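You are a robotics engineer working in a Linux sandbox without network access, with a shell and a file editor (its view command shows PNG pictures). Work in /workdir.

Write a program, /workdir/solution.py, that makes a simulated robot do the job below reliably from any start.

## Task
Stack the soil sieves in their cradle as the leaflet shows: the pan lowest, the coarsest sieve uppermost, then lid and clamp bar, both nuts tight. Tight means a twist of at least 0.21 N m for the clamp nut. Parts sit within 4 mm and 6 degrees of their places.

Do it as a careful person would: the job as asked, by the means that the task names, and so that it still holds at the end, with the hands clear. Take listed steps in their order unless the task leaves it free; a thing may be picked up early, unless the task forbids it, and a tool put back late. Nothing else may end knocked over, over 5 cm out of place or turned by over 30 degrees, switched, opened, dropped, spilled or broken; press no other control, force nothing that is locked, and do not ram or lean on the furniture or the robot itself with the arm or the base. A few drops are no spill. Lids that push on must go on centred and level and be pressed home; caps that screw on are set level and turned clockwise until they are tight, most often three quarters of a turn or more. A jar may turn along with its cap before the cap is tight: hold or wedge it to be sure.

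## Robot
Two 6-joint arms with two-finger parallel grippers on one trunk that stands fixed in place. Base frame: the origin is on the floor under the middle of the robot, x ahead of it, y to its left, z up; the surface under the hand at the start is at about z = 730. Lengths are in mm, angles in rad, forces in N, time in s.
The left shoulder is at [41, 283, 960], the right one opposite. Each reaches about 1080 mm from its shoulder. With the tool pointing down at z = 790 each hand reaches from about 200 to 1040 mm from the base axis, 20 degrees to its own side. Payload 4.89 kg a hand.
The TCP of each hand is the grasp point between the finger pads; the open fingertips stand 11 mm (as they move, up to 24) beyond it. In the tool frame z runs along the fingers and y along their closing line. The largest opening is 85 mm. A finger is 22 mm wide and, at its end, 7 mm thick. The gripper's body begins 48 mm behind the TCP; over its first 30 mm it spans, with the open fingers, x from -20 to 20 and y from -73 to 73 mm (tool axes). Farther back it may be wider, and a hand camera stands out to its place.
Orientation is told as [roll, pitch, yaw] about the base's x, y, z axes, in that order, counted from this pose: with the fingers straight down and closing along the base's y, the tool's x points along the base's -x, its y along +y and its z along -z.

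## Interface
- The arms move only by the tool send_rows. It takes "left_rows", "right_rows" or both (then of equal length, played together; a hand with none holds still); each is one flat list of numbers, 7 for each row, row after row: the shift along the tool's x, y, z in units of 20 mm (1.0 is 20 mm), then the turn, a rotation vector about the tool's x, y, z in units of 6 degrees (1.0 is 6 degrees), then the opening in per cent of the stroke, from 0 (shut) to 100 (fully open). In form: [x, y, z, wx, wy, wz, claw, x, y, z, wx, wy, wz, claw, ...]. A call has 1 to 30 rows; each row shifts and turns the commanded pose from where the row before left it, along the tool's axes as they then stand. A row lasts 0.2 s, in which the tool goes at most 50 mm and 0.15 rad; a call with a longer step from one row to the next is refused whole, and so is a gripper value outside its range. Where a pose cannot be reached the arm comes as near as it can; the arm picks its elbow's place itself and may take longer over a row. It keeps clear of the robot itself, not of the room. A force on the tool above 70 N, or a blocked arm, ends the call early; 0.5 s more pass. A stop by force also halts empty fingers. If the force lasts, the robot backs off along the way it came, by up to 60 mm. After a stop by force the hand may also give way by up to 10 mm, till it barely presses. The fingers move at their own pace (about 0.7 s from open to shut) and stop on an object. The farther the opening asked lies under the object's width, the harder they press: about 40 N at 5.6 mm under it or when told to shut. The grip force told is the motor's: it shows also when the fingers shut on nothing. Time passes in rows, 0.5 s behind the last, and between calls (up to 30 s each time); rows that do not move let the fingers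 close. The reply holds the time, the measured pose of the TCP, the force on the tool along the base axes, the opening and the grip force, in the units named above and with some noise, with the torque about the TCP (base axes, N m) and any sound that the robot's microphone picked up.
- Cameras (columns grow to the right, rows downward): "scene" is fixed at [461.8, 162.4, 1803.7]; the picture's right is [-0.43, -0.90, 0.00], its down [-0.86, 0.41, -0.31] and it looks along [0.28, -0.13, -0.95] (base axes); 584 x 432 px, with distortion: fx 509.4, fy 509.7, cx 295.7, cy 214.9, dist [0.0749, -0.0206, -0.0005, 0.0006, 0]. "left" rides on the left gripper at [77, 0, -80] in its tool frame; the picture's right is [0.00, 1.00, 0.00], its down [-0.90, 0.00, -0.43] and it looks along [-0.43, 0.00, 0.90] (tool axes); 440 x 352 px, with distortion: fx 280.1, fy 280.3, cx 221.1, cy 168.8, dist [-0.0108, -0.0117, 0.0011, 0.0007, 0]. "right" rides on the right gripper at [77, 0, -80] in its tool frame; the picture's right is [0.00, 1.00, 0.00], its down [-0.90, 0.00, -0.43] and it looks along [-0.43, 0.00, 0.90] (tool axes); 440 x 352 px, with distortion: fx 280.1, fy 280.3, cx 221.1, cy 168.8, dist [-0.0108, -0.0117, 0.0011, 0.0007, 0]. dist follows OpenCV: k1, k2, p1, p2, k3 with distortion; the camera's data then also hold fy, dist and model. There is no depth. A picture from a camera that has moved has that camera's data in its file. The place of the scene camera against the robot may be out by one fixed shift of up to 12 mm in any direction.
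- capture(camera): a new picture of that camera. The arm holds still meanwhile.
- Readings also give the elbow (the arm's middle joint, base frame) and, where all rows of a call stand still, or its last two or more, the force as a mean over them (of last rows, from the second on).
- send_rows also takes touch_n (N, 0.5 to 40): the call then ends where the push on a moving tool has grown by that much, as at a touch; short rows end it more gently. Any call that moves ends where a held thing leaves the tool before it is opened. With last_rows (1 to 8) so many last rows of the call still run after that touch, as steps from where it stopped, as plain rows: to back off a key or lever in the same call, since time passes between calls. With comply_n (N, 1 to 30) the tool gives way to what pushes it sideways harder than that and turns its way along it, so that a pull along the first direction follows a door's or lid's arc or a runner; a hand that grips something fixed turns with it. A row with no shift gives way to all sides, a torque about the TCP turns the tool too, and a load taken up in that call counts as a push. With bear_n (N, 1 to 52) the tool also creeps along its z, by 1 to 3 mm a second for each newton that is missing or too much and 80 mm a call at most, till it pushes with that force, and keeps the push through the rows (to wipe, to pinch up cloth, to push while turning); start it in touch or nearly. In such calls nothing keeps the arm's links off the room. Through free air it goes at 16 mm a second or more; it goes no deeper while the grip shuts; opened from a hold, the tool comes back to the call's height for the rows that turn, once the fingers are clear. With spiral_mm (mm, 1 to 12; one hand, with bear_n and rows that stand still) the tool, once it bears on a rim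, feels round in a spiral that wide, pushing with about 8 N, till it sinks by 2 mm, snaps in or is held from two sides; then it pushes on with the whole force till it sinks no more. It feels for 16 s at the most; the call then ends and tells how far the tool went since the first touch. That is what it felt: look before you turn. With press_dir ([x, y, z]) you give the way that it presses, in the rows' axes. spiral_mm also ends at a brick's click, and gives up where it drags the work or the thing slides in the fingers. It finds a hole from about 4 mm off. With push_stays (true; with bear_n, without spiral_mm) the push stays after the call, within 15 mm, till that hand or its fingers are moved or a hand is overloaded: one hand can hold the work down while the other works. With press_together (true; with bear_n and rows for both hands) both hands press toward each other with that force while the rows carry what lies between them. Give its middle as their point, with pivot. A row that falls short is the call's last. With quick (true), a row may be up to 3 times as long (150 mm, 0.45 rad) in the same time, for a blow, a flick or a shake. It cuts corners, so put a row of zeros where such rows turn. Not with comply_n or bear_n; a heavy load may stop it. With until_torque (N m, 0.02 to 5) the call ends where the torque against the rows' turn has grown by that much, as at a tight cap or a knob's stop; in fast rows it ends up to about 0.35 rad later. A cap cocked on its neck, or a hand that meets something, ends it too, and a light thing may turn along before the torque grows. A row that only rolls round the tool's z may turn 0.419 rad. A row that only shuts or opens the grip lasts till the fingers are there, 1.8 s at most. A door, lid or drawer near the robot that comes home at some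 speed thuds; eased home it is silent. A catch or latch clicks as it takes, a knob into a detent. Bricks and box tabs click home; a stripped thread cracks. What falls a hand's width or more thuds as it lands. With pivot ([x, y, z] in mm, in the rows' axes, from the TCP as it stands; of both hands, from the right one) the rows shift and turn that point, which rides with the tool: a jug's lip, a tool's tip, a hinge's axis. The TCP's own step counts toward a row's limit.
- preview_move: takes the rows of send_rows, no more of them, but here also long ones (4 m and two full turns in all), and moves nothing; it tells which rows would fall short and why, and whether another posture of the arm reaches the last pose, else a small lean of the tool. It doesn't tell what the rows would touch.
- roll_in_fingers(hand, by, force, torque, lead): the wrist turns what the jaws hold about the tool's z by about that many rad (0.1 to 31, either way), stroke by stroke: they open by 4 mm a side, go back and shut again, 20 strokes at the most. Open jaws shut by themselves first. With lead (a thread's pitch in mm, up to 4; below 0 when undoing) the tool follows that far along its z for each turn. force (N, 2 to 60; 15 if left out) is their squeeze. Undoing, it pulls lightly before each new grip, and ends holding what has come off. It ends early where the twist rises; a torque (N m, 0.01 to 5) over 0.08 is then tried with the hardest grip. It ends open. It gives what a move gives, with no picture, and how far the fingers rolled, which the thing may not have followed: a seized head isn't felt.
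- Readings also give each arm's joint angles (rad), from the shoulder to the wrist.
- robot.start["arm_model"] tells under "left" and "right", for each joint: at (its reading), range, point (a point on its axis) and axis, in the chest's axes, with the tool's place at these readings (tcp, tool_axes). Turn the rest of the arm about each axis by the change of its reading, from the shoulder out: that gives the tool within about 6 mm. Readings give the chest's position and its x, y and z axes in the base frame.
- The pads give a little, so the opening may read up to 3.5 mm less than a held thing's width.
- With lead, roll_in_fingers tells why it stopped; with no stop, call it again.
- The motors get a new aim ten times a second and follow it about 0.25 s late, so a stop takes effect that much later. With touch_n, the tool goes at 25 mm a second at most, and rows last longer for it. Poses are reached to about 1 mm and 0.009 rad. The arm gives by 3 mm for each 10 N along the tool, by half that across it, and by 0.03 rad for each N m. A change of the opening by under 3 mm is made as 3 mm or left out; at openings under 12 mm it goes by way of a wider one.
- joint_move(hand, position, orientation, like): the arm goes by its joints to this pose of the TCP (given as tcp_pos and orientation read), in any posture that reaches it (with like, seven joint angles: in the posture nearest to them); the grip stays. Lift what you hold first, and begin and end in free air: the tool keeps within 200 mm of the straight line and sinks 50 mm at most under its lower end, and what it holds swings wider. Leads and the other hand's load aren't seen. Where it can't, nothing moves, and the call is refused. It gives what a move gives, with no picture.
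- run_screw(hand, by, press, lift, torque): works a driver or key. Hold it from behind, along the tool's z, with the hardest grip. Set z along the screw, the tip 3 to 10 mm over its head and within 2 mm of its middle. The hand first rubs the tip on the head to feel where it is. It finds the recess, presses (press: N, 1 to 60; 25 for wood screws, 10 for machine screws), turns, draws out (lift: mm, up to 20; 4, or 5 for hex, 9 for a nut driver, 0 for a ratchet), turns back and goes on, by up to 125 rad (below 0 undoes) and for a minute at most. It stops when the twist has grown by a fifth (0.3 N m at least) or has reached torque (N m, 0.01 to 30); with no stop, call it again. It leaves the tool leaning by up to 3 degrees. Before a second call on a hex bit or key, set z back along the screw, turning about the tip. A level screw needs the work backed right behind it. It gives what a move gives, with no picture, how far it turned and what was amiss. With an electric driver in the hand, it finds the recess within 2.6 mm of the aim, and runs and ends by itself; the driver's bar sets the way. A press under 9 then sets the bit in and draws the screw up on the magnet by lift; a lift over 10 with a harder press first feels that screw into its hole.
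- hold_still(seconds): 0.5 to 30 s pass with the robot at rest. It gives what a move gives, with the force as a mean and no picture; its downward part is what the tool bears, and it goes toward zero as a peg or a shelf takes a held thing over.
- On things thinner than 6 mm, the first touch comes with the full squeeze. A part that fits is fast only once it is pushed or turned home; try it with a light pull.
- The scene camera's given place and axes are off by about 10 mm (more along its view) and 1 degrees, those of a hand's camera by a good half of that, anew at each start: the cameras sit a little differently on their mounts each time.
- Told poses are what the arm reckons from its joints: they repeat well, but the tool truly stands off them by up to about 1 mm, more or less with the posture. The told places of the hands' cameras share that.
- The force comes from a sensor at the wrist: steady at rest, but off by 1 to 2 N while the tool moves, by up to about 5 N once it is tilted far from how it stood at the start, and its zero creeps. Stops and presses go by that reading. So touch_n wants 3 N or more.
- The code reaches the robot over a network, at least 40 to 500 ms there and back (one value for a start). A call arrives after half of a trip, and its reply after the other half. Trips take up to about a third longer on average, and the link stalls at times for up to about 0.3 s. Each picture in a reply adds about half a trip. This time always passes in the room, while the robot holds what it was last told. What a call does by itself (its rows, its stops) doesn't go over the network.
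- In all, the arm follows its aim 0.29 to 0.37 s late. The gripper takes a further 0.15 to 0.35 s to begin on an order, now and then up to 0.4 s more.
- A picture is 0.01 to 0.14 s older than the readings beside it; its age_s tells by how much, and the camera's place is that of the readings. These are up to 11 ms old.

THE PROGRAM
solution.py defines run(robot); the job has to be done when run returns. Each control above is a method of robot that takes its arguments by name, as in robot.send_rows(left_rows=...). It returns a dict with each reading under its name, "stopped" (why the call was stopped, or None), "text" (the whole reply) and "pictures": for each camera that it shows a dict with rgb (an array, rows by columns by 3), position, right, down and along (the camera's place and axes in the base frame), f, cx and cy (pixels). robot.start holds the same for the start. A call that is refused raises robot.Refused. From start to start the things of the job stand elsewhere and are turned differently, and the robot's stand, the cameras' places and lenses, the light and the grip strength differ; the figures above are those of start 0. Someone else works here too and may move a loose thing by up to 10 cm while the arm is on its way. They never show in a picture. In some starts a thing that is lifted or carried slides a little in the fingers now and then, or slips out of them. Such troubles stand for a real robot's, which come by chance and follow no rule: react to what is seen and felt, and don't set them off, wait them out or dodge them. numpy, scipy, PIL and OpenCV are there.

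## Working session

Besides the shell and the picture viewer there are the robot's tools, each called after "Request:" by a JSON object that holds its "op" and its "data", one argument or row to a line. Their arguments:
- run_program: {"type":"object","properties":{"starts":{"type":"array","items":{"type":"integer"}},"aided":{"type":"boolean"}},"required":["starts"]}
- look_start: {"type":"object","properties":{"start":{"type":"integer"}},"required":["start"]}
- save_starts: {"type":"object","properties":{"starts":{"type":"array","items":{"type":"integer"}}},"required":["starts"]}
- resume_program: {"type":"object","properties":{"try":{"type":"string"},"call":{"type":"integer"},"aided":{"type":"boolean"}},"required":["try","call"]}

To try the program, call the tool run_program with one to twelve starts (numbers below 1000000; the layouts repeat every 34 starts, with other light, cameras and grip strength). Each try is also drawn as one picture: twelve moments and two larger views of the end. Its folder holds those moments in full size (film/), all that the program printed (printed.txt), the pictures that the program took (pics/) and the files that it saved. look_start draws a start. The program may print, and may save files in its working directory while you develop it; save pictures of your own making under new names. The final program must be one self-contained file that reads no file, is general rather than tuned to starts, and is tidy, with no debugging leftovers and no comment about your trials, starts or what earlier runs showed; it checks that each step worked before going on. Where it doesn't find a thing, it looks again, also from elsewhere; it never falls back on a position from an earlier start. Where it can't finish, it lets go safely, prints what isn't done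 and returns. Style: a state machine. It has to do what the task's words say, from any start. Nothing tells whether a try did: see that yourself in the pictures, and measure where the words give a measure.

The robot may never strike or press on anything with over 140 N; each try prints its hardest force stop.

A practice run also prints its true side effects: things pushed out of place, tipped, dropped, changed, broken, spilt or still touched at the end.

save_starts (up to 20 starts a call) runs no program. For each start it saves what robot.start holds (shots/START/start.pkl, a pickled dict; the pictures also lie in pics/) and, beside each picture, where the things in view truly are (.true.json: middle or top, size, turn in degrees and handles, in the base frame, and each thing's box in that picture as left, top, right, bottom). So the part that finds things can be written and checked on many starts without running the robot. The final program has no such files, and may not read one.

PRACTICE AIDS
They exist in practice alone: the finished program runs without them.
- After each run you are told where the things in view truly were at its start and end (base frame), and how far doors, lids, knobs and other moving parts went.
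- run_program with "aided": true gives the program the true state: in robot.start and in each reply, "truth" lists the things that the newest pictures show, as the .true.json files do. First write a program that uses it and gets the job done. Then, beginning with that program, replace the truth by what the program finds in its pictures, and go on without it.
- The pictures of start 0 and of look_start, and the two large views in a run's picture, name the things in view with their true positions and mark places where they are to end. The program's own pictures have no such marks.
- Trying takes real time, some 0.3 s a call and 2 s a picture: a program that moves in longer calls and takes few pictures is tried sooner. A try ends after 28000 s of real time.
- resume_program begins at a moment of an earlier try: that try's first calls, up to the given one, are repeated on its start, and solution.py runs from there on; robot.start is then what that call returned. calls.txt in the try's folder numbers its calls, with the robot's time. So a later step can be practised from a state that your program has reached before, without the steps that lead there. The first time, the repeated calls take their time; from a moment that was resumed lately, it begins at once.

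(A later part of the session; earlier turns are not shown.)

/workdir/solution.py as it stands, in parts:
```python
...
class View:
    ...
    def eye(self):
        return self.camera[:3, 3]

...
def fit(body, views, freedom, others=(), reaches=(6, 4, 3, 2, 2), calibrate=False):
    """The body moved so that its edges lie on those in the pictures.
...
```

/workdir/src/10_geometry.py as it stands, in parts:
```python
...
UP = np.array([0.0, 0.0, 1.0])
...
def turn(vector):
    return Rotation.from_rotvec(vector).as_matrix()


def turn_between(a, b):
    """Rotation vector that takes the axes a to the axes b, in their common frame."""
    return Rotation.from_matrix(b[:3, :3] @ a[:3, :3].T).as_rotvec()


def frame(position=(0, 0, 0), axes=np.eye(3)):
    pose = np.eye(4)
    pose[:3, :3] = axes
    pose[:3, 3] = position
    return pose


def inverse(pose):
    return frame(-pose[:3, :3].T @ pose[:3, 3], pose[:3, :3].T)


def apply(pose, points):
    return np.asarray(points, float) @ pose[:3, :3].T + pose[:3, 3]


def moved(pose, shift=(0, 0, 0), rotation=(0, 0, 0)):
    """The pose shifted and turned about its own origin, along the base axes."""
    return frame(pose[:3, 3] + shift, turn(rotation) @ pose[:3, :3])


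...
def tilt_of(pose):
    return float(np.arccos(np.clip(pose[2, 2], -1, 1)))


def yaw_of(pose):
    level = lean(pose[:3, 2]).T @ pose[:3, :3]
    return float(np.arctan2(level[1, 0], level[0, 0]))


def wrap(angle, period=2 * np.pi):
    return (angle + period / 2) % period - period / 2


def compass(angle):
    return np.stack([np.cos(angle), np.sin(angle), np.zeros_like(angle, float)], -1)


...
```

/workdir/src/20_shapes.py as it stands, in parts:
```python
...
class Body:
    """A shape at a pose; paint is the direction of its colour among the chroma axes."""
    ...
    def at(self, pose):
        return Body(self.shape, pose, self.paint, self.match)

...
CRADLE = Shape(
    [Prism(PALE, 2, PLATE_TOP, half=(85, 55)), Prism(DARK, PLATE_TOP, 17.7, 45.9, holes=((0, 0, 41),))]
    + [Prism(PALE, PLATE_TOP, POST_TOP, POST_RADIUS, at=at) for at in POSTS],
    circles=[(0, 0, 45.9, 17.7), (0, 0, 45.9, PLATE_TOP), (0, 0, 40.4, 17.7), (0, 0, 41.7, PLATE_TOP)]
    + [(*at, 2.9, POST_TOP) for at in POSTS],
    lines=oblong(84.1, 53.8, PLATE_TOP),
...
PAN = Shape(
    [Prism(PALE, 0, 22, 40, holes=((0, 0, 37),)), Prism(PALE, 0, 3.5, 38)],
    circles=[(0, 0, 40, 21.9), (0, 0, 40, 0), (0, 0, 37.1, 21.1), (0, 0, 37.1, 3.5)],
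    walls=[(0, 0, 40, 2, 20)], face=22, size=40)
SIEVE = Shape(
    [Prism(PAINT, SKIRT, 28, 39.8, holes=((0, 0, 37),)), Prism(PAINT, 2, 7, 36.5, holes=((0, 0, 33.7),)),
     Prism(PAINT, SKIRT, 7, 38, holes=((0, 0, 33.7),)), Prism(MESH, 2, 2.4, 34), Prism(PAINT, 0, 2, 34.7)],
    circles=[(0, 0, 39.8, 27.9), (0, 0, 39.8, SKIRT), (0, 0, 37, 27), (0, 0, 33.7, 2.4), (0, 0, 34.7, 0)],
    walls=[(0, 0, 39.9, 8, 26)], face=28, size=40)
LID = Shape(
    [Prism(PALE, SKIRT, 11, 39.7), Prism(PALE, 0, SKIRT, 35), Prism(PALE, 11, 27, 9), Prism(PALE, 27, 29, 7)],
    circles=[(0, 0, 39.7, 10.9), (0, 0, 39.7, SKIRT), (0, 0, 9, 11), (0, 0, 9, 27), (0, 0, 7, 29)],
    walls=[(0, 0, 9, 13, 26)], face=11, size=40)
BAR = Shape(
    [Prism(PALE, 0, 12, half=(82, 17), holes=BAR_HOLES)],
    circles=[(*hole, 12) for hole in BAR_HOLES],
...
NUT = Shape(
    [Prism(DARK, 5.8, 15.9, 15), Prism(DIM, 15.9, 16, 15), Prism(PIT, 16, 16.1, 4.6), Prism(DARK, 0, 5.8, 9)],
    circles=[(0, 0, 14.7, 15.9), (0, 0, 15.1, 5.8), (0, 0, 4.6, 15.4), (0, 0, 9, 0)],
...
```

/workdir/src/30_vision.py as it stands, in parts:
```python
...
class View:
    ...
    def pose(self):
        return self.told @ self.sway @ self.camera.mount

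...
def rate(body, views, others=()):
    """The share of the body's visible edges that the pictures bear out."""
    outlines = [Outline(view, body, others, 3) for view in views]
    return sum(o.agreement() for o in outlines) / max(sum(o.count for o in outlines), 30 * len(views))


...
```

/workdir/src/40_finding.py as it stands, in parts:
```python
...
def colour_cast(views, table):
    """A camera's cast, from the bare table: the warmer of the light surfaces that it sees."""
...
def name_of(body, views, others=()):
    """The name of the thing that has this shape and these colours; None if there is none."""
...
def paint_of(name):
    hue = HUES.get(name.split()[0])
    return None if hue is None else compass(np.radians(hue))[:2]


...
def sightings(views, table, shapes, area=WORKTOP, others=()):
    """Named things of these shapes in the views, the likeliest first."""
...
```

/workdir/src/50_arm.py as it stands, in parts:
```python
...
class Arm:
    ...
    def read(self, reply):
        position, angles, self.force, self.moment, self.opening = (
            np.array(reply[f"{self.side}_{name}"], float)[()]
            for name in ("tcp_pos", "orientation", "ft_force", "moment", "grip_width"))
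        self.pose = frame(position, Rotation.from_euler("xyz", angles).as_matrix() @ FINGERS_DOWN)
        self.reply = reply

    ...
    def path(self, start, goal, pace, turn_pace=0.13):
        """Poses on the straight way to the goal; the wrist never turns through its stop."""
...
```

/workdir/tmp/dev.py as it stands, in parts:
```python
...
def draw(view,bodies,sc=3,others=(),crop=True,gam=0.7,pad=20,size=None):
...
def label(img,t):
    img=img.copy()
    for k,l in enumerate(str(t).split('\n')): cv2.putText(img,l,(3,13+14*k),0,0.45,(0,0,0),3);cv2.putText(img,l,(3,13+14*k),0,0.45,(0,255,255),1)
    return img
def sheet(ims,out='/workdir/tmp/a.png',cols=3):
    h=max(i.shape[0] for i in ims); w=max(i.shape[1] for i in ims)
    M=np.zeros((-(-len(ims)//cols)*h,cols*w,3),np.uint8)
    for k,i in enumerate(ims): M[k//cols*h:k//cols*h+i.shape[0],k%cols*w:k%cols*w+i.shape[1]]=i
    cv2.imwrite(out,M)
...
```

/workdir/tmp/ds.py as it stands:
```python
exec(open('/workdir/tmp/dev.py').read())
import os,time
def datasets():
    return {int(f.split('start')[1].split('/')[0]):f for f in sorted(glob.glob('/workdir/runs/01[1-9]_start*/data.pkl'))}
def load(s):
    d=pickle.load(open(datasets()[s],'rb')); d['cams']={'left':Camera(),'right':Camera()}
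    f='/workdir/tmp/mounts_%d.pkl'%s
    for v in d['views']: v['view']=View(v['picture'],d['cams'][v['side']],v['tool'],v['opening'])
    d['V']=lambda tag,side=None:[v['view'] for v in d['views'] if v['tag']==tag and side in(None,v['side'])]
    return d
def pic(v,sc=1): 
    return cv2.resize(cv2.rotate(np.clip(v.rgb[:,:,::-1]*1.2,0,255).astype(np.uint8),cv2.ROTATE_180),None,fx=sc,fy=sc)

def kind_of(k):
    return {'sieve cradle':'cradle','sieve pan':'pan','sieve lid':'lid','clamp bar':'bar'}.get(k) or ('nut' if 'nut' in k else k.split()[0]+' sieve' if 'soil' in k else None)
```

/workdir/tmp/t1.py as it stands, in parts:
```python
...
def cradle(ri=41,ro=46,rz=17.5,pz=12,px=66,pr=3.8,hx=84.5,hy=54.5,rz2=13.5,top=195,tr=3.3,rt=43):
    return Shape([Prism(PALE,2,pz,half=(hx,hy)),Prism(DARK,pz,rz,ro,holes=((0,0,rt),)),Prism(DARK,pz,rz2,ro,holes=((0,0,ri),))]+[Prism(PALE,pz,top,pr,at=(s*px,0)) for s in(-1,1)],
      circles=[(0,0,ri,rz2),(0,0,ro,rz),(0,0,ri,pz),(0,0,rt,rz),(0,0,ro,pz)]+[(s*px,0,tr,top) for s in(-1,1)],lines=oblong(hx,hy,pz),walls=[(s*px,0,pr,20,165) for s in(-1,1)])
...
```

```bash
cd /workdir && cat > tmp/c4.py <<'E'
exec(open('/workdir/tmp/ds.py').read())
for s in sorted(datasets()):
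    d=load(s); u=d['truth']['sieve cradle']; M={}
    for side in d['cams']: d['cams'][side].cast=colour_cast(d['V']('survey',side),730)
    c0=sightings(d['V']('survey'),730,(CRADLE,))[0][1]
    for side,cam in d['cams'].items():
        t0=time.time(); vs=d['V']('cradle',side)
        b=fit(c0,vs,(10,10,10,1e-3,1e-3,.05),reaches=(16,12,9,6,4,3,2,2),calibrate=True)
        print(s,side[0],len(vs),'init',(c0.pose[:2,3]-u['centre'][:2]).round(0),'err',(b.pose[:3,3]-(*u['centre'][:2],730)).round(1),'yaw %.1f'%wrap(np.degrees(yaw_of(b.pose))-u['yaw'],180),'match %.2f'%b.match,[round(rate(b,[v]),2) for v in vs],cam.mount[:3,3].round(1),(turn_between(np.eye(4),cam.mount)*1000).round(0),'%.1fs'%(time.time()-t0))
    pickle.dump(d['cams'],open('tmp/cams_%d.pkl'%s,'wb'))
E
python3 tmp/c4.py
```

```text
1 l 4 init [ 6. -8.] err [-0.2 -0.   0.3] yaw 0.2 match 0.90 [0.93, 0.92, 0.88, 0.87] [ 7.4  2.5 -3.6] [ 9. -1.  6.] 0.2s
1 r 4 init [ 6. -8.] err [0.8 0.3 1.2] yaw -0.2 match 0.84 [0.86, 0.85, 0.82, 0.84] [ 0.5  4.6 -0.2] [ 11. -11.   9.] 0.2s
2 l 6 init [ 2. -9.] err [-0.2  0.3 -0.3] yaw 0.5 match 0.84 [0.88, 0.85, 0.88, 0.85, 0.79, 0.79] [ 6.6 -0.5 -4.2] [-4. 10.  1.] 0.3s
2 r 4 init [ 2. -9.] err [-0.6  0.8 -1. ] yaw 0.3 match 0.85 [0.84, 0.83, 0.89, 0.84] [-1.1 -1.9 -1.6] [ 6.  1. -4.] 0.2s
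3 l 6 init [3. 2.] err [0.9 0.8 0.6] yaw 0.7 match 0.90 [0.88, 0.92, 0.93, 0.86, 0.89, 0.9] [  0.8   2.2 -18.8] [-8. -1. -4.] 0.3s
3 r 6 init [3. 2.] err [0.2 0.5 0.4] yaw 0.4 match 0.89 [0.91, 0.89, 0.93, 0.82, 0.89, 0.88] [ 1.2 -1.3 -4.9] [ 1. 13.  1.] 0.3s
5 l 6 init [-2. -2.] err [ 0.5  0.2 -0. ] yaw -0.1 match 0.88 [0.84, 0.91, 0.92, 0.85, 0.87, 0.86] [ 2.1 -0.4 -2.4] [-10.   1.  -2.] 0.3s
5 r 6 init [-2. -2.] err [0.7 0.7 0.7] yaw -0.1 match 0.86 [0.92, 0.87, 0.89, 0.8, 0.87, 0.8] [ 6.3 -4.8  1.6] [-4. -6. 14.] 0.3s
6 l 4 init [ 4. -5.] err [-0.   0.7 -0.3] yaw -0.2 match 0.86 [0.88, 0.89, 0.82, 0.85] [ 0.6 -1.  -7.7] [ 0. -1. -1.] 0.2s
6 r 4 init [ 4. -5.] err [0.3 0.2 0.7] yaw -0.2 match 0.89 [0.9, 0.9, 0.87, 0.89] [ 5.8  1.2 -8.6] [ 1. -2.  3.] 0.2s
8 l 4 init [-3. -3.] err [ -4.5  -4.6 -35.7] yaw -0.7 match 0.50 [0.75, 0.72, 0.23, 0.27] [ -0.6 -19.2  15.9] [51. -4.  1.] 0.2s
8 r 6 init [-3. -3.] err [0.7 1.1 0.2] yaw -0.1 match 0.88 [0.9, 0.9, 0.92, 0.81, 0.91, 0.86] [ 3.7  6.2 -3.9] [-4.  2. -1.] 0.3s
10 l 6 init [-3. -0.] err [0.4 0.2 0.8] yaw 0.4 match 0.88 [0.84, 0.91, 0.92, 0.83, 0.88, 0.89] [ 0.7 -0.9  5.6] [-9. -2. -0.] 0.3s
10 r 6 init [-3. -0.] err [-0.3  1.1  0.3] yaw 0.5 match 0.87 [0.91, 0.88, 0.9, 0.82, 0.87, 0.86] [ 4.4  3.3 -3.3] [3. 7. 4.] 0.3s
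12 l 6 init [-1. -6.] err [ 0.4 -0.3  0.5] yaw 0.4 match 0.86 [0.82, 0.88, 0.92, 0.81, 0.87, 0.85] [5.9 0.7 4.4] [-6. -1.  8.] 0.3s
12 r 6 init [-1. -6.] err [-0.1 -0.2  0.1] yaw 0.1 match 0.88 [0.93, 0.9, 0.9, 0.86, 0.87, 0.82] [ 1.2 -0.  -4.3] [-9. -7. 12.] 0.3s
14 l 4 init [-5.  8.] err [-0.   0.6 -0.9] yaw 0.1 match 0.88 [0.9, 0.89, 0.86, 0.87] [1.4 3.2 4.6] [-3.  7. -4.] 0.2s
14 r 4 init [-5.  8.] err [-0.2  0.5  0. ] yaw 0.0 match 0.89 [0.9, 0.92, 0.88, 0.87] [-5.6 -0.2  8.9] [-6. -2. 10.] 0.2s
15 l 4 init [ 4. -1.] err [-0.2  0.5 -0.3] yaw -0.2 match 0.86 [0.87, 0.92, 0.82, 0.84] [ 0.2 -2.2  5.7] [-0. -4.  1.] 0.2s
15 r 6 init [ 4. -1.] err [ 0.5 -0.7  0.6] yaw -0.3 match 0.89 [0.92, 0.89, 0.92, 0.86, 0.88, 0.84] [-0.8 -5.2  1.6] [-2.  2.  1.] 0.3s
16 l 6 init [-5.  2.] err [ 0.1 -0.2  0.3] yaw -0.5 match 0.88 [0.85, 0.93, 0.94, 0.87, 0.8, 0.86] [1.  0.8 6. ] [ -5. -12.   4.] 0.3s
16 r 4 init [-5.  2.] err [0.7 0.3 1.3] yaw -0.5 match 0.87 [0.89, 0.89, 0.81, 0.89] [ 1.  -1.   1.3] [-1.  9.  4.] 0.2s
18 l 4 init [7. 1.] err [-0.   0.1  0.1] yaw 0.2 match 0.89 [0.93, 0.93, 0.87, 0.84] [ 0.  -1.8 -3.1] [ 6. -3.  2.] 0.2s
18 r 4 init [7. 1.] err [ 0.  -0.2  0.7] yaw -0.1 match 0.87 [0.87, 0.9, 0.83, 0.89] [-1.9 -3.2 -4.7] [-7.  5.  6.] 0.2s
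21 l 4 init [0. 0.] err [-0.5 -0.6 -1.2] yaw -0.5 match 0.84 [0.85, 0.86, 0.77, 0.87] [-0.9 -6.3 -4.7] [ 3.  0. -2.] 0.2s
21 r 5 init [0. 0.] err [-0.2  0.1  0.4] yaw -0.4 match 0.86 [0.83, 0.93, 0.79, 0.91, 0.83] [-0.5 -0.1 -2.9] [-4. -2.  2.] 0.3s
23 l 4 init [5. 2.] err [-0.4 -0.1 -2.8] yaw 0.2 match 0.86 [0.88, 0.9, 0.84, 0.8] [-1.3 -3.8 -2.4] [ 1. -1.  3.] 0.2s
23 r 5 init [5. 2.] err [ 0.1 -0.8 -0.1] yaw 0.3 match 0.88 [0.91, 0.92, 0.87, 0.86, 0.83] [ 1.7 -0.7 -1. ] [-8.  3. -3.] 0.2s
```

```bash
cd /workdir && cat >> src/40_finding.py <<'E'


def calibrate(cradle, views):
    """Fit the cradle and the mount of the camera that took these views; return the cradle."""
    camera, trials = views[0].camera, []
    before = camera.mount
    for shift in [np.zeros(3), *(12 * np.eye(3)), *(-12 * np.eye(3))]:
        camera.mount = moved(before, shift)
        for view in views:
            view.sway = np.eye(4)
        body = fit(cradle, views, (10, 10, 6, 1e-3, 1e-3, 0.05), reaches=(16, 12, 9, 6, 4, 3, 2, 2), calibrate=True)
        trials.append((body, camera.mount))
        if min(rate(body, [view]) for view in views) > 0.72:
            break
    body, camera.mount = max(trials, key=lambda trial: trial[0].match)
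    return body


def measure(body, views, others=(), reach=12):
    """The body fitted to the views, from whichever of several slants fits best."""
    shape = body.shape
    if shape is CRADLE:
        return fit(body, views, (8, 8, 2, 1e-3, 1e-3, 0.05), others, (reach, 8, 6, 4, 3, 2, 2))
    freedom = (8, 8, 8, 0.2, 0.2, 0.1)
    middle = frame(UP * 0.75 * shape.face)
    slants = [np.zeros(3), *(compass(np.arange(6) * np.pi / 3) * (0.6 if shape is NUT else 0.22))]
    trials = [fit(body.at(moved(body.pose @ middle, rotation=slant) @ inverse(middle)), views, freedom, others,
                  (reach, 0.7 * reach, 5, 3, 2)) for slant in slants]
    best = max(trials, key=lambda trial: trial.match)
    trials = [fit(best.at(best.pose @ frame(UP * rise)), views, freedom, others, (3, 2, 2)) for rise in (0, -2.5, 2.5)]
    return max(trials, key=lambda trial: trial.match)
E
cat >> tmp/ds.py <<'E'
SHP=lambda n:{'cradle':CRADLE,'pan':PAN,'lid':LID,'bar':BAR,'nut':NUT}.get(n,SIEVE)
MID={PAN:11,SIEVE:14,LID:14.5,BAR:6,NUT:8,CRADLE:97.5}
def loadc(s):
    d=load(s); f='/workdir/tmp/cal_%d.pkl'%s; u=d['truth']['sieve cradle']
    if not os.path.exists(f):
        for side,cam in d['cams'].items():
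            cam.cast=colour_cast(d['V']('survey',side),730); vs=d['V']('cradle',side)
            b=calibrate(Body(CRADLE,frame((*u['centre'][:2],730),turn(UP*np.radians(u['yaw'])))),vs)
            b.pose[2,3]=730; b=fit(b,vs,(5,5,.01,1e-3,1e-3,.05),calibrate=True); print('cal',s,side,'%.2f'%b.match,cam.mount[:3,3])
        pickle.dump({k:(c.mount,c.cast) for k,c in d['cams'].items()},open(f,'wb'))
    for k,(m,c) in pickle.load(open(f,'rb')).items(): d['cams'][k].mount,d['cams'][k].cast=m,c
    return d
E
cat > tmp/c5.py <<'E'
exec(open('/workdir/tmp/ds.py').read())
rng=np.random.default_rng(1); ims=[]; ST={}
for s in sorted(datasets()):
    d=loadc(s)
    for k,u in d['truth'].items():
        n=kind_of(k); vs=d['V'](k)
        if not n or n=='cradle' or not vs: continue
        sh=SHP(n); c=np.array(u['centre']); t0=time.time()
        p=frame((*(c[:2]+rng.normal(0,2.5,2)),737),turn(UP*(np.radians(u['yaw'])+rng.normal(0,.03))))
        b=measure(Body(sh,p,paint_of(n)),vs)
        e=apply(b.pose,UP*MID[sh])-c; dt=np.degrees(tilt_of(b.pose))-u['tilt']
        nm=name_of(b,vs); ST.setdefault(n,[]).append([*e,dt,b.match,time.time()-t0])
        if np.abs(e).max()>1.6 or abs(dt)>1.5 or b.match<.62 or nm!=n:
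            print(s,k,e.round(1),'tilt',u['tilt'],'%+.1f match %.2f'%(dt,b.match),nm)
            ims+=[label(draw(v,[b],3,size=310),'%d %s'%(s,n)) for v in vs]
for n,a in ST.items():
    a=np.array(a); print('%-13s mean'%n,a[:,:4].mean(0).round(2),'sd',a[:,:4].std(0).round(2),'match',np.percentile(a[:,4],[0,50,100]).round(2),'t %.1f'%a[:,5].mean())
if ims: sheet(ims[:36],cols=6)
E
python3 tmp/c5.py
```

```text
cal 1 left 0.90 [ 7.554  2.274 -3.387]
cal 1 right 0.86 [ 0.38  -0.075  1.36 ]
1 purple soil sieve [-0.4 -0.9 -0.7] tilt 0 +3.3 match 0.64 purple sieve
cal 2 left 0.84 [ 6.689 -0.272 -4.401]
cal 2 right 0.87 [-0.496 -5.547 -1.457]
2 sieve pan [1.3 0.1 0.8] tilt 0 +4.9 match 0.49 pan
2 clamp nut 0 [-0.5  0.7 -0.5] tilt 36 -0.9 match 0.59 nut
2 clamp nut 1 [-0.3  1.2  0.6] tilt 0 +1.6 match 0.67 nut
cal 3 left 0.90 [  0.748   1.837 -18.329]
cal 3 right 0.89 [ 1.23  -1.587 -4.582]
3 purple soil sieve [ 2.7  1.4 -4. ] tilt 0 +2.6 match 0.64 purple sieve
cal 5 left 0.88 [ 2.159 -0.485 -2.467]
cal 5 right 0.86 [ 6.417 -5.265  2.118]
5 purple soil sieve [ 0.8  0.7 -0.3] tilt 0 +0.9 match 0.60 purple sieve
cal 6 left 0.86 [ 0.532 -0.736 -7.916]
cal 6 right 0.89 [ 5.821  0.738 -8.128]
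cal 8 left 0.85 [  0.611 -12.646  -9.815]
cal 8 right 0.88 [ 3.769  5.953 -3.736]
8 purple soil sieve [ 2.7  0.9 -4.4] tilt 0 +2.5 match 0.51 purple sieve
cal 10 left 0.88 [ 0.751 -1.426  6.266]
cal 10 right 0.87 [ 4.455  3.16  -3.082]
10 clamp bar [0.6 0.7 0. ] tilt 0 +2.7 match 0.83 bar
cal 12 left 0.86 [5.974 0.354 4.798]
cal 12 right 0.88 [ 1.237 -0.15  -4.191]
cal 14 left 0.88 [1.46  3.987 4.03 ]
cal 14 right 0.89 [-5.669 -0.231  8.958]
14 sieve pan [-0.3 -0.8  0.3] tilt 0 +5.4 match 0.53 pan
14 orange soil sieve [-0.1  1.4 -0.9] tilt 0 +3.0 match 0.67 orange sieve
14 sieve lid [-0.1  1.3  0.4] tilt 0 +0.1 match 0.61 lid
14 clamp nut 0 [-0.4  0.3  0.2] tilt 0 +0.9 match 0.58 nut
14 clamp nut 1 [-0.3  0.7  0. ] tilt 0 +1.3 match 0.58 nut
cal 15 left 0.86 [ 0.32  -1.973  5.509]
cal 15 right 0.89 [-0.823 -5.54   2.096]
15 purple soil sieve [-0.2  0.4  0.3] tilt 0 +1.9 match 0.69 purple sieve
15 clamp nut 0 [ 0.  -1.6  0. ] tilt 0 +0.7 match 0.77 nut
cal 16 left 0.88 [1.04  0.624 6.163]
cal 16 right 0.87 [ 1.22  -1.973  2.184]
cal 18 left 0.89 [ 0.135 -1.799 -3.013]
cal 18 right 0.87 [-1.781 -3.532 -4.229]
18 purple soil sieve [ 1.4  0.9 -3.7] tilt 1 +1.2 match 0.61 purple sieve
cal 21 left 0.84 [-0.638 -5.411 -5.489]
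cal 21 right 0.86 [-0.493 -0.324 -2.599]
cal 23 left 0.86 [-1.646 -1.611 -4.044]
cal 23 right 0.88 [ 1.781 -0.602 -1.096]
23 purple soil sieve [-0.4 -0.5 -0.1] tilt 0 +4.1 match 0.61 purple sieve
pan           mean [0.21 0.06 0.24 0.91] sd [0.39 0.57 0.29 1.75] match [0.49 0.76 0.83] t 0.4
yellow sieve  mean [ 0.22  0.15 -0.11  0.11] sd [0.5  0.64 0.2  0.22] match [0.72 0.85 0.92] t 0.5
blue sieve    mean [0.12 0.11 0.13 0.33] sd [0.45 0.42 0.24 0.18] match [0.62 0.75 0.83] t 0.5
red sieve     mean [ 0.13  0.08 -0.12  0.22] sd [0.46 0.73 0.14 0.18] match [0.73 0.83 0.91] t 0.5
green sieve   mean [ 0.02  0.12 -0.18  0.2 ] sd [0.52 0.52 0.24 0.47] match [0.66 0.71 0.77] t 0.5
orange sieve  mean [ 0.24  0.37 -0.1   0.39] sd [0.52 0.75 0.28 0.8 ] match [0.67 0.83 0.87] t 0.5
purple sieve  mean [ 0.4   0.27 -1.01  1.18] sd [1.08 0.62 1.61 1.54] match [0.51 0.66 0.73] t 0.5
lid           mean [0.31 0.35 0.46 0.18] sd [0.56 0.52 0.19 0.16] match [0.61 0.72 0.78] t 0.4
bar           mean [0.13 0.22 0.15 0.25] sd [0.57 0.38 0.44 0.79] match [0.71 0.81 0.86] t 0.4
nut           mean [-0.01  0.13  0.08  0.79] sd [0.48 0.63 0.3  0.56] match [0.58 0.78 0.84] t 0.3
```

```bash
cd /workdir && ls && ls src tmp runs && cat src/10_geometry.py src/20_shapes.py
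```

```text
pics
runs
shots
solution.py
src
start0
tmp
runs:
003_start0
004_start0
005_start0
006_start0
007_start14
008_start0
009_start0
010_start0
011_start1
011_start18
012_start10
012_start12
012_start14
012_start15
012_start16
012_start2
012_start21
012_start23
012_start3
012_start5
012_start6
012_start8

src:
10_geometry.py
20_shapes.py
30_vision.py
40_finding.py
50_arm.py

tmp:
a.png
b.png
base.py
c.png
c1.py
c2.py
c3.py
c4.py
c5.py
cal_1.pkl
cal_10.pkl
cal_12.pkl
cal_14.pkl
cal_15.pkl
cal_16.pkl
cal_18.pkl
cal_2.pkl
cal_21.pkl
cal_23.pkl
cal_3.pkl
cal_5.pkl
cal_6.pkl
cal_8.pkl
cams_1.pkl
cams_10.pkl
cams_12.pkl
cams_14.pkl
cams_15.pkl
cams_16.pkl
cams_18.pkl
cams_2.pkl
cams_21.pkl
cams_23.pkl
cams_3.pkl
cams_5.pkl
cams_6.pkl
cams_8.pkl
caps.py
crop.py
dev.py
ds.py
e1.py
e2.py
e3.py
e4.py
e5.py
e6.py
exp_head.py
lay.py
mk.sh
mont.py
mounts0.pkl
t1.py
t2.py
"""Stack the soil sieves in their cradle and clamp them down.

The job is run by a state machine (class Job).  Things are found in the hand
cameras' pictures and measured by fitting their outlines; every grip and every
set-down is checked by feel and by eye before the next step begins.
Lengths are in mm, angles in rad, forces in N; poses are 4 x 4 matrices.
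"""
from dataclasses import dataclass, field
from enum import Enum, auto
from functools import cached_property, lru_cache

import cv2
import numpy as np
from scipy.spatial.transform import Rotation

# ---------------------------------------------------------------- geometry

UP = np.array([0.0, 0.0, 1.0])
FINGERS_DOWN = np.diag([-1.0, 1.0, -1.0])


def unit(v):
    return v / np.maximum(np.linalg.norm(v, axis=-1, keepdims=True), 1e-12)


def turn(vector):
    return Rotation.from_rotvec(vector).as_matrix()


def turn_between(a, b):
    """Rotation vector that takes the axes a to the axes b, in their common frame."""
    return Rotation.from_matrix(b[:3, :3] @ a[:3, :3].T).as_rotvec()


def frame(position=(0, 0, 0), axes=np.eye(3)):
    pose = np.eye(4)
    pose[:3, :3] = axes
    pose[:3, 3] = position
    return pose


def inverse(pose):
    return frame(-pose[:3, :3].T @ pose[:3, 3], pose[:3, :3].T)


def apply(pose, points):
    return np.asarray(points, float) @ pose[:3, :3].T + pose[:3, 3]


def moved(pose, shift=(0, 0, 0), rotation=(0, 0, 0)):
    """The pose shifted and turned about its own origin, along the base axes."""
    return frame(pose[:3, 3] + shift, turn(rotation) @ pose[:3, :3])


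def lean(axis):
    """The shortest turn that takes the vertical to this axis."""
    side = np.cross(UP, axis)
    return turn(unit(side) * np.arctan2(np.linalg.norm(side), axis[2]))


def tilt_of(pose):
    return float(np.arccos(np.clip(pose[2, 2], -1, 1)))


def yaw_of(pose):
    level = lean(pose[:3, 2]).T @ pose[:3, :3]
    return float(np.arctan2(level[1, 0], level[0, 0]))


def wrap(angle, period=2 * np.pi):
    return (angle + period / 2) % period - period / 2


def compass(angle):
    return np.stack([np.cos(angle), np.sin(angle), np.zeros_like(angle, float)], -1)


def apart(a, b):
    """Level distance between two poses."""
    return float(np.linalg.norm(a[:2, 3] - b[:2, 3]))


def tool_pose(position, yaw, axis=UP):
    """Tool pose with the fingers pointing against the axis."""
    return frame(position, lean(axis) @ turn(UP * yaw) @ FINGERS_DOWN)


def tool_yaw(pose):
    return yaw_of(pose @ frame(axes=FINGERS_DOWN))


# ------------------------------------------------------------------ shapes

# What a surface looks like; the first four in order of their lightness.
PIT, DARK, DIM, PALE, PAINT, MESH, SCREEN, NOTHING = range(8)


@dataclass
class Prism:
    """An upright solid: round (radius) or oblong (half), with round holes (x, y, r)."""
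    stuff: int
    low: float
    high: float
    radius: float = 0.0
    half: tuple = ()
    at: tuple = (0.0, 0.0)
    holes: tuple = ()

    def entry(self, eye, rays):
        """How far each ray goes till it enters the solid."""
        def slab(k, a, b):
            step = np.where(np.abs(rays[:, k]) < 1e-9, 1e-9, rays[:, k])
            first, second = (a - eye[k]) / step, (b - eye[k]) / step
            return np.minimum(first, second), np.maximum(first, second)

        def disc(x, y, radius):
            offset = eye[:2] - (x, y)
            a = np.maximum(rays[:, 0] ** 2 + rays[:, 1] ** 2, 1e-12)
            b = rays[:, :2] @ offset
            square = b * b - a * (offset @ offset - radius ** 2)
            root = np.sqrt(np.maximum(square, 0))
            return np.where(square > 0, (-b - root) / a, np.inf), (-b + root) / a

        spans = [slab(2, self.low, self.high)]
        if self.half:
            spans += [slab(k, self.at[k] - self.half[k], self.at[k] + self.half[k]) for k in (0, 1)]
        else:
            spans.append(disc(*self.at, self.radius))
        near = np.maximum(np.max([s[0] for s in spans], axis=0), 0)
        far = np.min([s[1] for s in spans], axis=0)
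        for hole in self.holes:
            enter, leave = disc(*hole)
            near = np.where((near > enter) & (near < leave), leave, near)
        return np.where(near < far, near, np.inf)

    def distance(self, points):
        """Distance of points from the solid, holes not counted; below zero inside."""
        level = points[:, :2] - self.at
        if self.half:
            outside = np.abs(level) - self.half
        else:
            outside = np.linalg.norm(level, axis=1, keepdims=True) - self.radius
        height = np.maximum(self.low - points[:, 2], points[:, 2] - self.high)
        outside = np.column_stack([outside, height])
        return np.linalg.norm(np.maximum(outside, 0), axis=1) + np.minimum(outside.max(axis=1), 0)


class Shape:
    """Solids, and sample points on the edges that a picture may show of them."""

    def __init__(self, solids, circles=(), lines=(), walls=(), face=0.0, size=0.0):
        self.solids = solids
        self.face, self.size, self.round = face, size, not lines
        self.walls = walls
        points, tangents, groups = [], [], []
        for x, y, radius, z in circles:
            angles = np.linspace(0, 2 * np.pi, int(20 + 1.6 * radius), endpoint=False)
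            points.append((x, y, z) + radius * compass(angles))
            tangents.append(compass(angles + np.pi / 2))
        for a, b in lines:
            a, b = np.array(a, float), np.array(b, float)
            count = int(3 + np.linalg.norm(b - a) / 5)
            points.append(a + np.linspace(0.06, 0.94, count)[:, None] * (b - a))
            tangents.append(np.tile(unit(b - a), (count, 1)))
        self.points = np.vstack(points or [np.empty((0, 3))])
        self.tangents = np.vstack(tangents or [np.empty((0, 3))])
        self.groups = np.concatenate([np.full(len(p), k) for k, p in enumerate(points)] or [[]]) #DEV
        self.ngroups = len(points) #DEV

    @cached_property
    def skin(self):
        """Points all over the solids' rims and walls, for keeping clear of them."""
        points = []
        for solid in self.solids:
            if solid.half:
                x, y = (np.linspace(-h, h, int(2 + h / 4)) for h in solid.half)
                rim = np.array([(a, b, 0) for a in x for b in y if a in (x[0], x[-1]) or b in (y[0], y[-1])])
            else:
                rim = solid.radius * compass(np.linspace(0, 2 * np.pi, int(4 + 0.8 * solid.radius), endpoint=False))
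            heights = np.linspace(solid.high, solid.low, int(1.7 + (solid.high - solid.low) / 12))
            points += [rim + (*solid.at, z) for z in heights]
        return np.vstack(points)

    def edges(self, eye):
        """Edge points and their tangents, with the round walls' outlines as seen from the eye."""
        points, tangents = [self.points], [self.tangents]
        groups = [self.groups] #DEV
        for x, y, radius, low, high in self.walls:
            offset = eye[:2] - (x, y)
            spread = np.arccos(min(radius / max(np.linalg.norm(offset), 1e-9), 1))
            heights = np.linspace(low, high, int(2 + (high - low) / 6))
            for side in (-spread, spread):
                foot = (x, y, 0) + radius * compass(np.arctan2(offset[1], offset[0]) + side)
                points.append(foot + heights[:, None] * UP)
                tangents.append(np.tile(UP, (len(heights), 1)))
                groups.append(np.full(len(heights), self.ngroups + (len(groups) - 1) // 2)) #DEV
        self.last_groups = np.concatenate(groups) #DEV
        return np.vstack(points), np.vstack(tangents)


@dataclass
class Body:
    """A shape at a pose; paint is the direction of its colour among the chroma axes."""
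    shape: Shape
    pose: np.ndarray
    paint: np.ndarray = None
    match: float = 0.0

    def at(self, pose):
        return Body(self.shape, pose, self.paint, self.match)

    @property
    def skin(self):
        return apply(self.pose, self.shape.skin)

    @property
    def face(self):
        """The middle of its top face."""
        return apply(self.pose, UP * self.shape.face)

    def distance(self, points):
        local = apply(inverse(self.pose), points)
        return np.min([solid.distance(local) for solid in self.shape.solids], axis=0)


def first_hit(bodies, eye, rays):
    """Distance and stuff of what each ray meets first."""
    depth = np.full(len(rays), np.inf)
    stuff = np.full(len(rays), NOTHING)
    for body in bodies:
        local_eye, local_rays = apply(inverse(body.pose), eye), rays @ body.pose[:3, :3]
        for solid in body.shape.solids:
            entry = solid.entry(local_eye, local_rays)
            stuff[entry < depth] = solid.stuff
            depth = np.minimum(depth, entry)
    return depth, stuff


def oblong(half_x, half_y, z):
    corners = [(sx * half_x, sy * half_y, z) for sx, sy in ((1, 1), (-1, 1), (-1, -1), (1, -1))]
    return list(zip(corners, corners[1:] + corners[:1]))


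@lru_cache(maxsize=None)
def fingers_shape(opening):
    """The fingers and their links in the tool frame, a little oversize."""
    tip = finger_reach(opening)
    solids = []
    for side in (-1, 1):
        solids.append(Prism(SCREEN, tip - 40, tip + 1, half=(12.5, 5.5), at=(0, side * (opening / 2 + 4))))
        solids.append(Prism(SCREEN, tip - 40, tip - 8, half=(11, 5), at=(0, side * (opening / 2 + 11))))
        solids.append(Prism(SCREEN, tip - 80, tip - 32, half=(21, 22), at=(0, side * (opening / 2 + 13))))
    return Shape(solids)


def finger_reach(opening):
    """How far the fingertips stand beyond the TCP; they swing on links of 57 mm."""
    return float(np.sqrt(57.2 ** 2 - (opening / 2 - 5) ** 2) - 32.2)


PALM = Shape([Prism(SCREEN, -80, -48, half=(21, 74)), Prism(SCREEN, -200, -58, 45),
              Prism(SCREEN, -112, -60, half=(33, 22), at=(70, 0)),
              Prism(SCREEN, -125, -74, half=(17, 20), at=(-47, 0))])

POST_X, POST_RADIUS, POST_TOP, PLATE_TOP = 66.0, 4.0, 195.0, 12.0
POSTS = ((-POST_X, 0.0), (POST_X, 0.0))
SKIRT, PITCH = 6.0, 22.0
BAR_HOLES = ((-POST_X, 0, 5.0), (0, 0, 10.6), (POST_X, 0, 5.0))

CRADLE = Shape(
    [Prism(PALE, 2, PLATE_TOP, half=(85, 55)), Prism(DARK, PLATE_TOP, 17.7, 45.9, holes=((0, 0, 41),))]
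    + [Prism(PALE, PLATE_TOP, POST_TOP, POST_RADIUS, at=at) for at in POSTS],
    circles=[(0, 0, 45.9, 17.7), (0, 0, 45.9, PLATE_TOP), (0, 0, 40.4, 17.7), (0, 0, 41.7, PLATE_TOP)]
    + [(*at, 2.9, POST_TOP) for at in POSTS],
    lines=oblong(84.1, 53.8, PLATE_TOP),
    walls=[(*at, 3.85, 20, 190) for at in POSTS], face=15, size=100)
PAN = Shape(
    [Prism(PALE, 0, 22, 40, holes=((0, 0, 37),)), Prism(PALE, 0, 3.5, 38)],
    circles=[(0, 0, 40, 21.9), (0, 0, 40, 0), (0, 0, 37.1, 21.1), (0, 0, 37.1, 3.5)],
    walls=[(0, 0, 40, 2, 20)], face=22, size=40)
SIEVE = Shape(
    [Prism(PAINT, SKIRT, 28, 39.8, holes=((0, 0, 37),)), Prism(PAINT, 2, 7, 36.5, holes=((0, 0, 33.7),)),
     Prism(PAINT, SKIRT, 7, 38, holes=((0, 0, 33.7),)), Prism(MESH, 2, 2.4, 34), Prism(PAINT, 0, 2, 34.7)],
    circles=[(0, 0, 39.8, 27.9), (0, 0, 39.8, SKIRT), (0, 0, 37, 27), (0, 0, 33.7, 2.4), (0, 0, 34.7, 0)],
    walls=[(0, 0, 39.9, 8, 26)], face=28, size=40)
LID = Shape(
    [Prism(PALE, SKIRT, 11, 39.7), Prism(PALE, 0, SKIRT, 35), Prism(PALE, 11, 27, 9), Prism(PALE, 27, 29, 7)],
    circles=[(0, 0, 39.7, 10.9), (0, 0, 39.7, SKIRT), (0, 0, 9, 11), (0, 0, 9, 27), (0, 0, 7, 29)],
    walls=[(0, 0, 9, 13, 26)], face=11, size=40)
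BAR = Shape(
    [Prism(PALE, 0, 12, half=(82, 17), holes=BAR_HOLES)],
    circles=[(*hole, 12) for hole in BAR_HOLES],
    lines=oblong(82.1, 17.1, 12) + oblong(82, 17, 0), face=12, size=82)
NUT = Shape(
    [Prism(DARK, 5.8, 15.9, 15), Prism(DIM, 15.9, 16, 15), Prism(PIT, 16, 16.1, 4.6), Prism(DARK, 0, 5.8, 9)],
    circles=[(0, 0, 14.7, 15.9), (0, 0, 15.1, 5.8), (0, 0, 4.6, 15.4), (0, 0, 9, 0)],
    walls=[(0, 0, 15.1, 8, 14), (0, 0, 9, 1, 5)], face=16, size=15)
```

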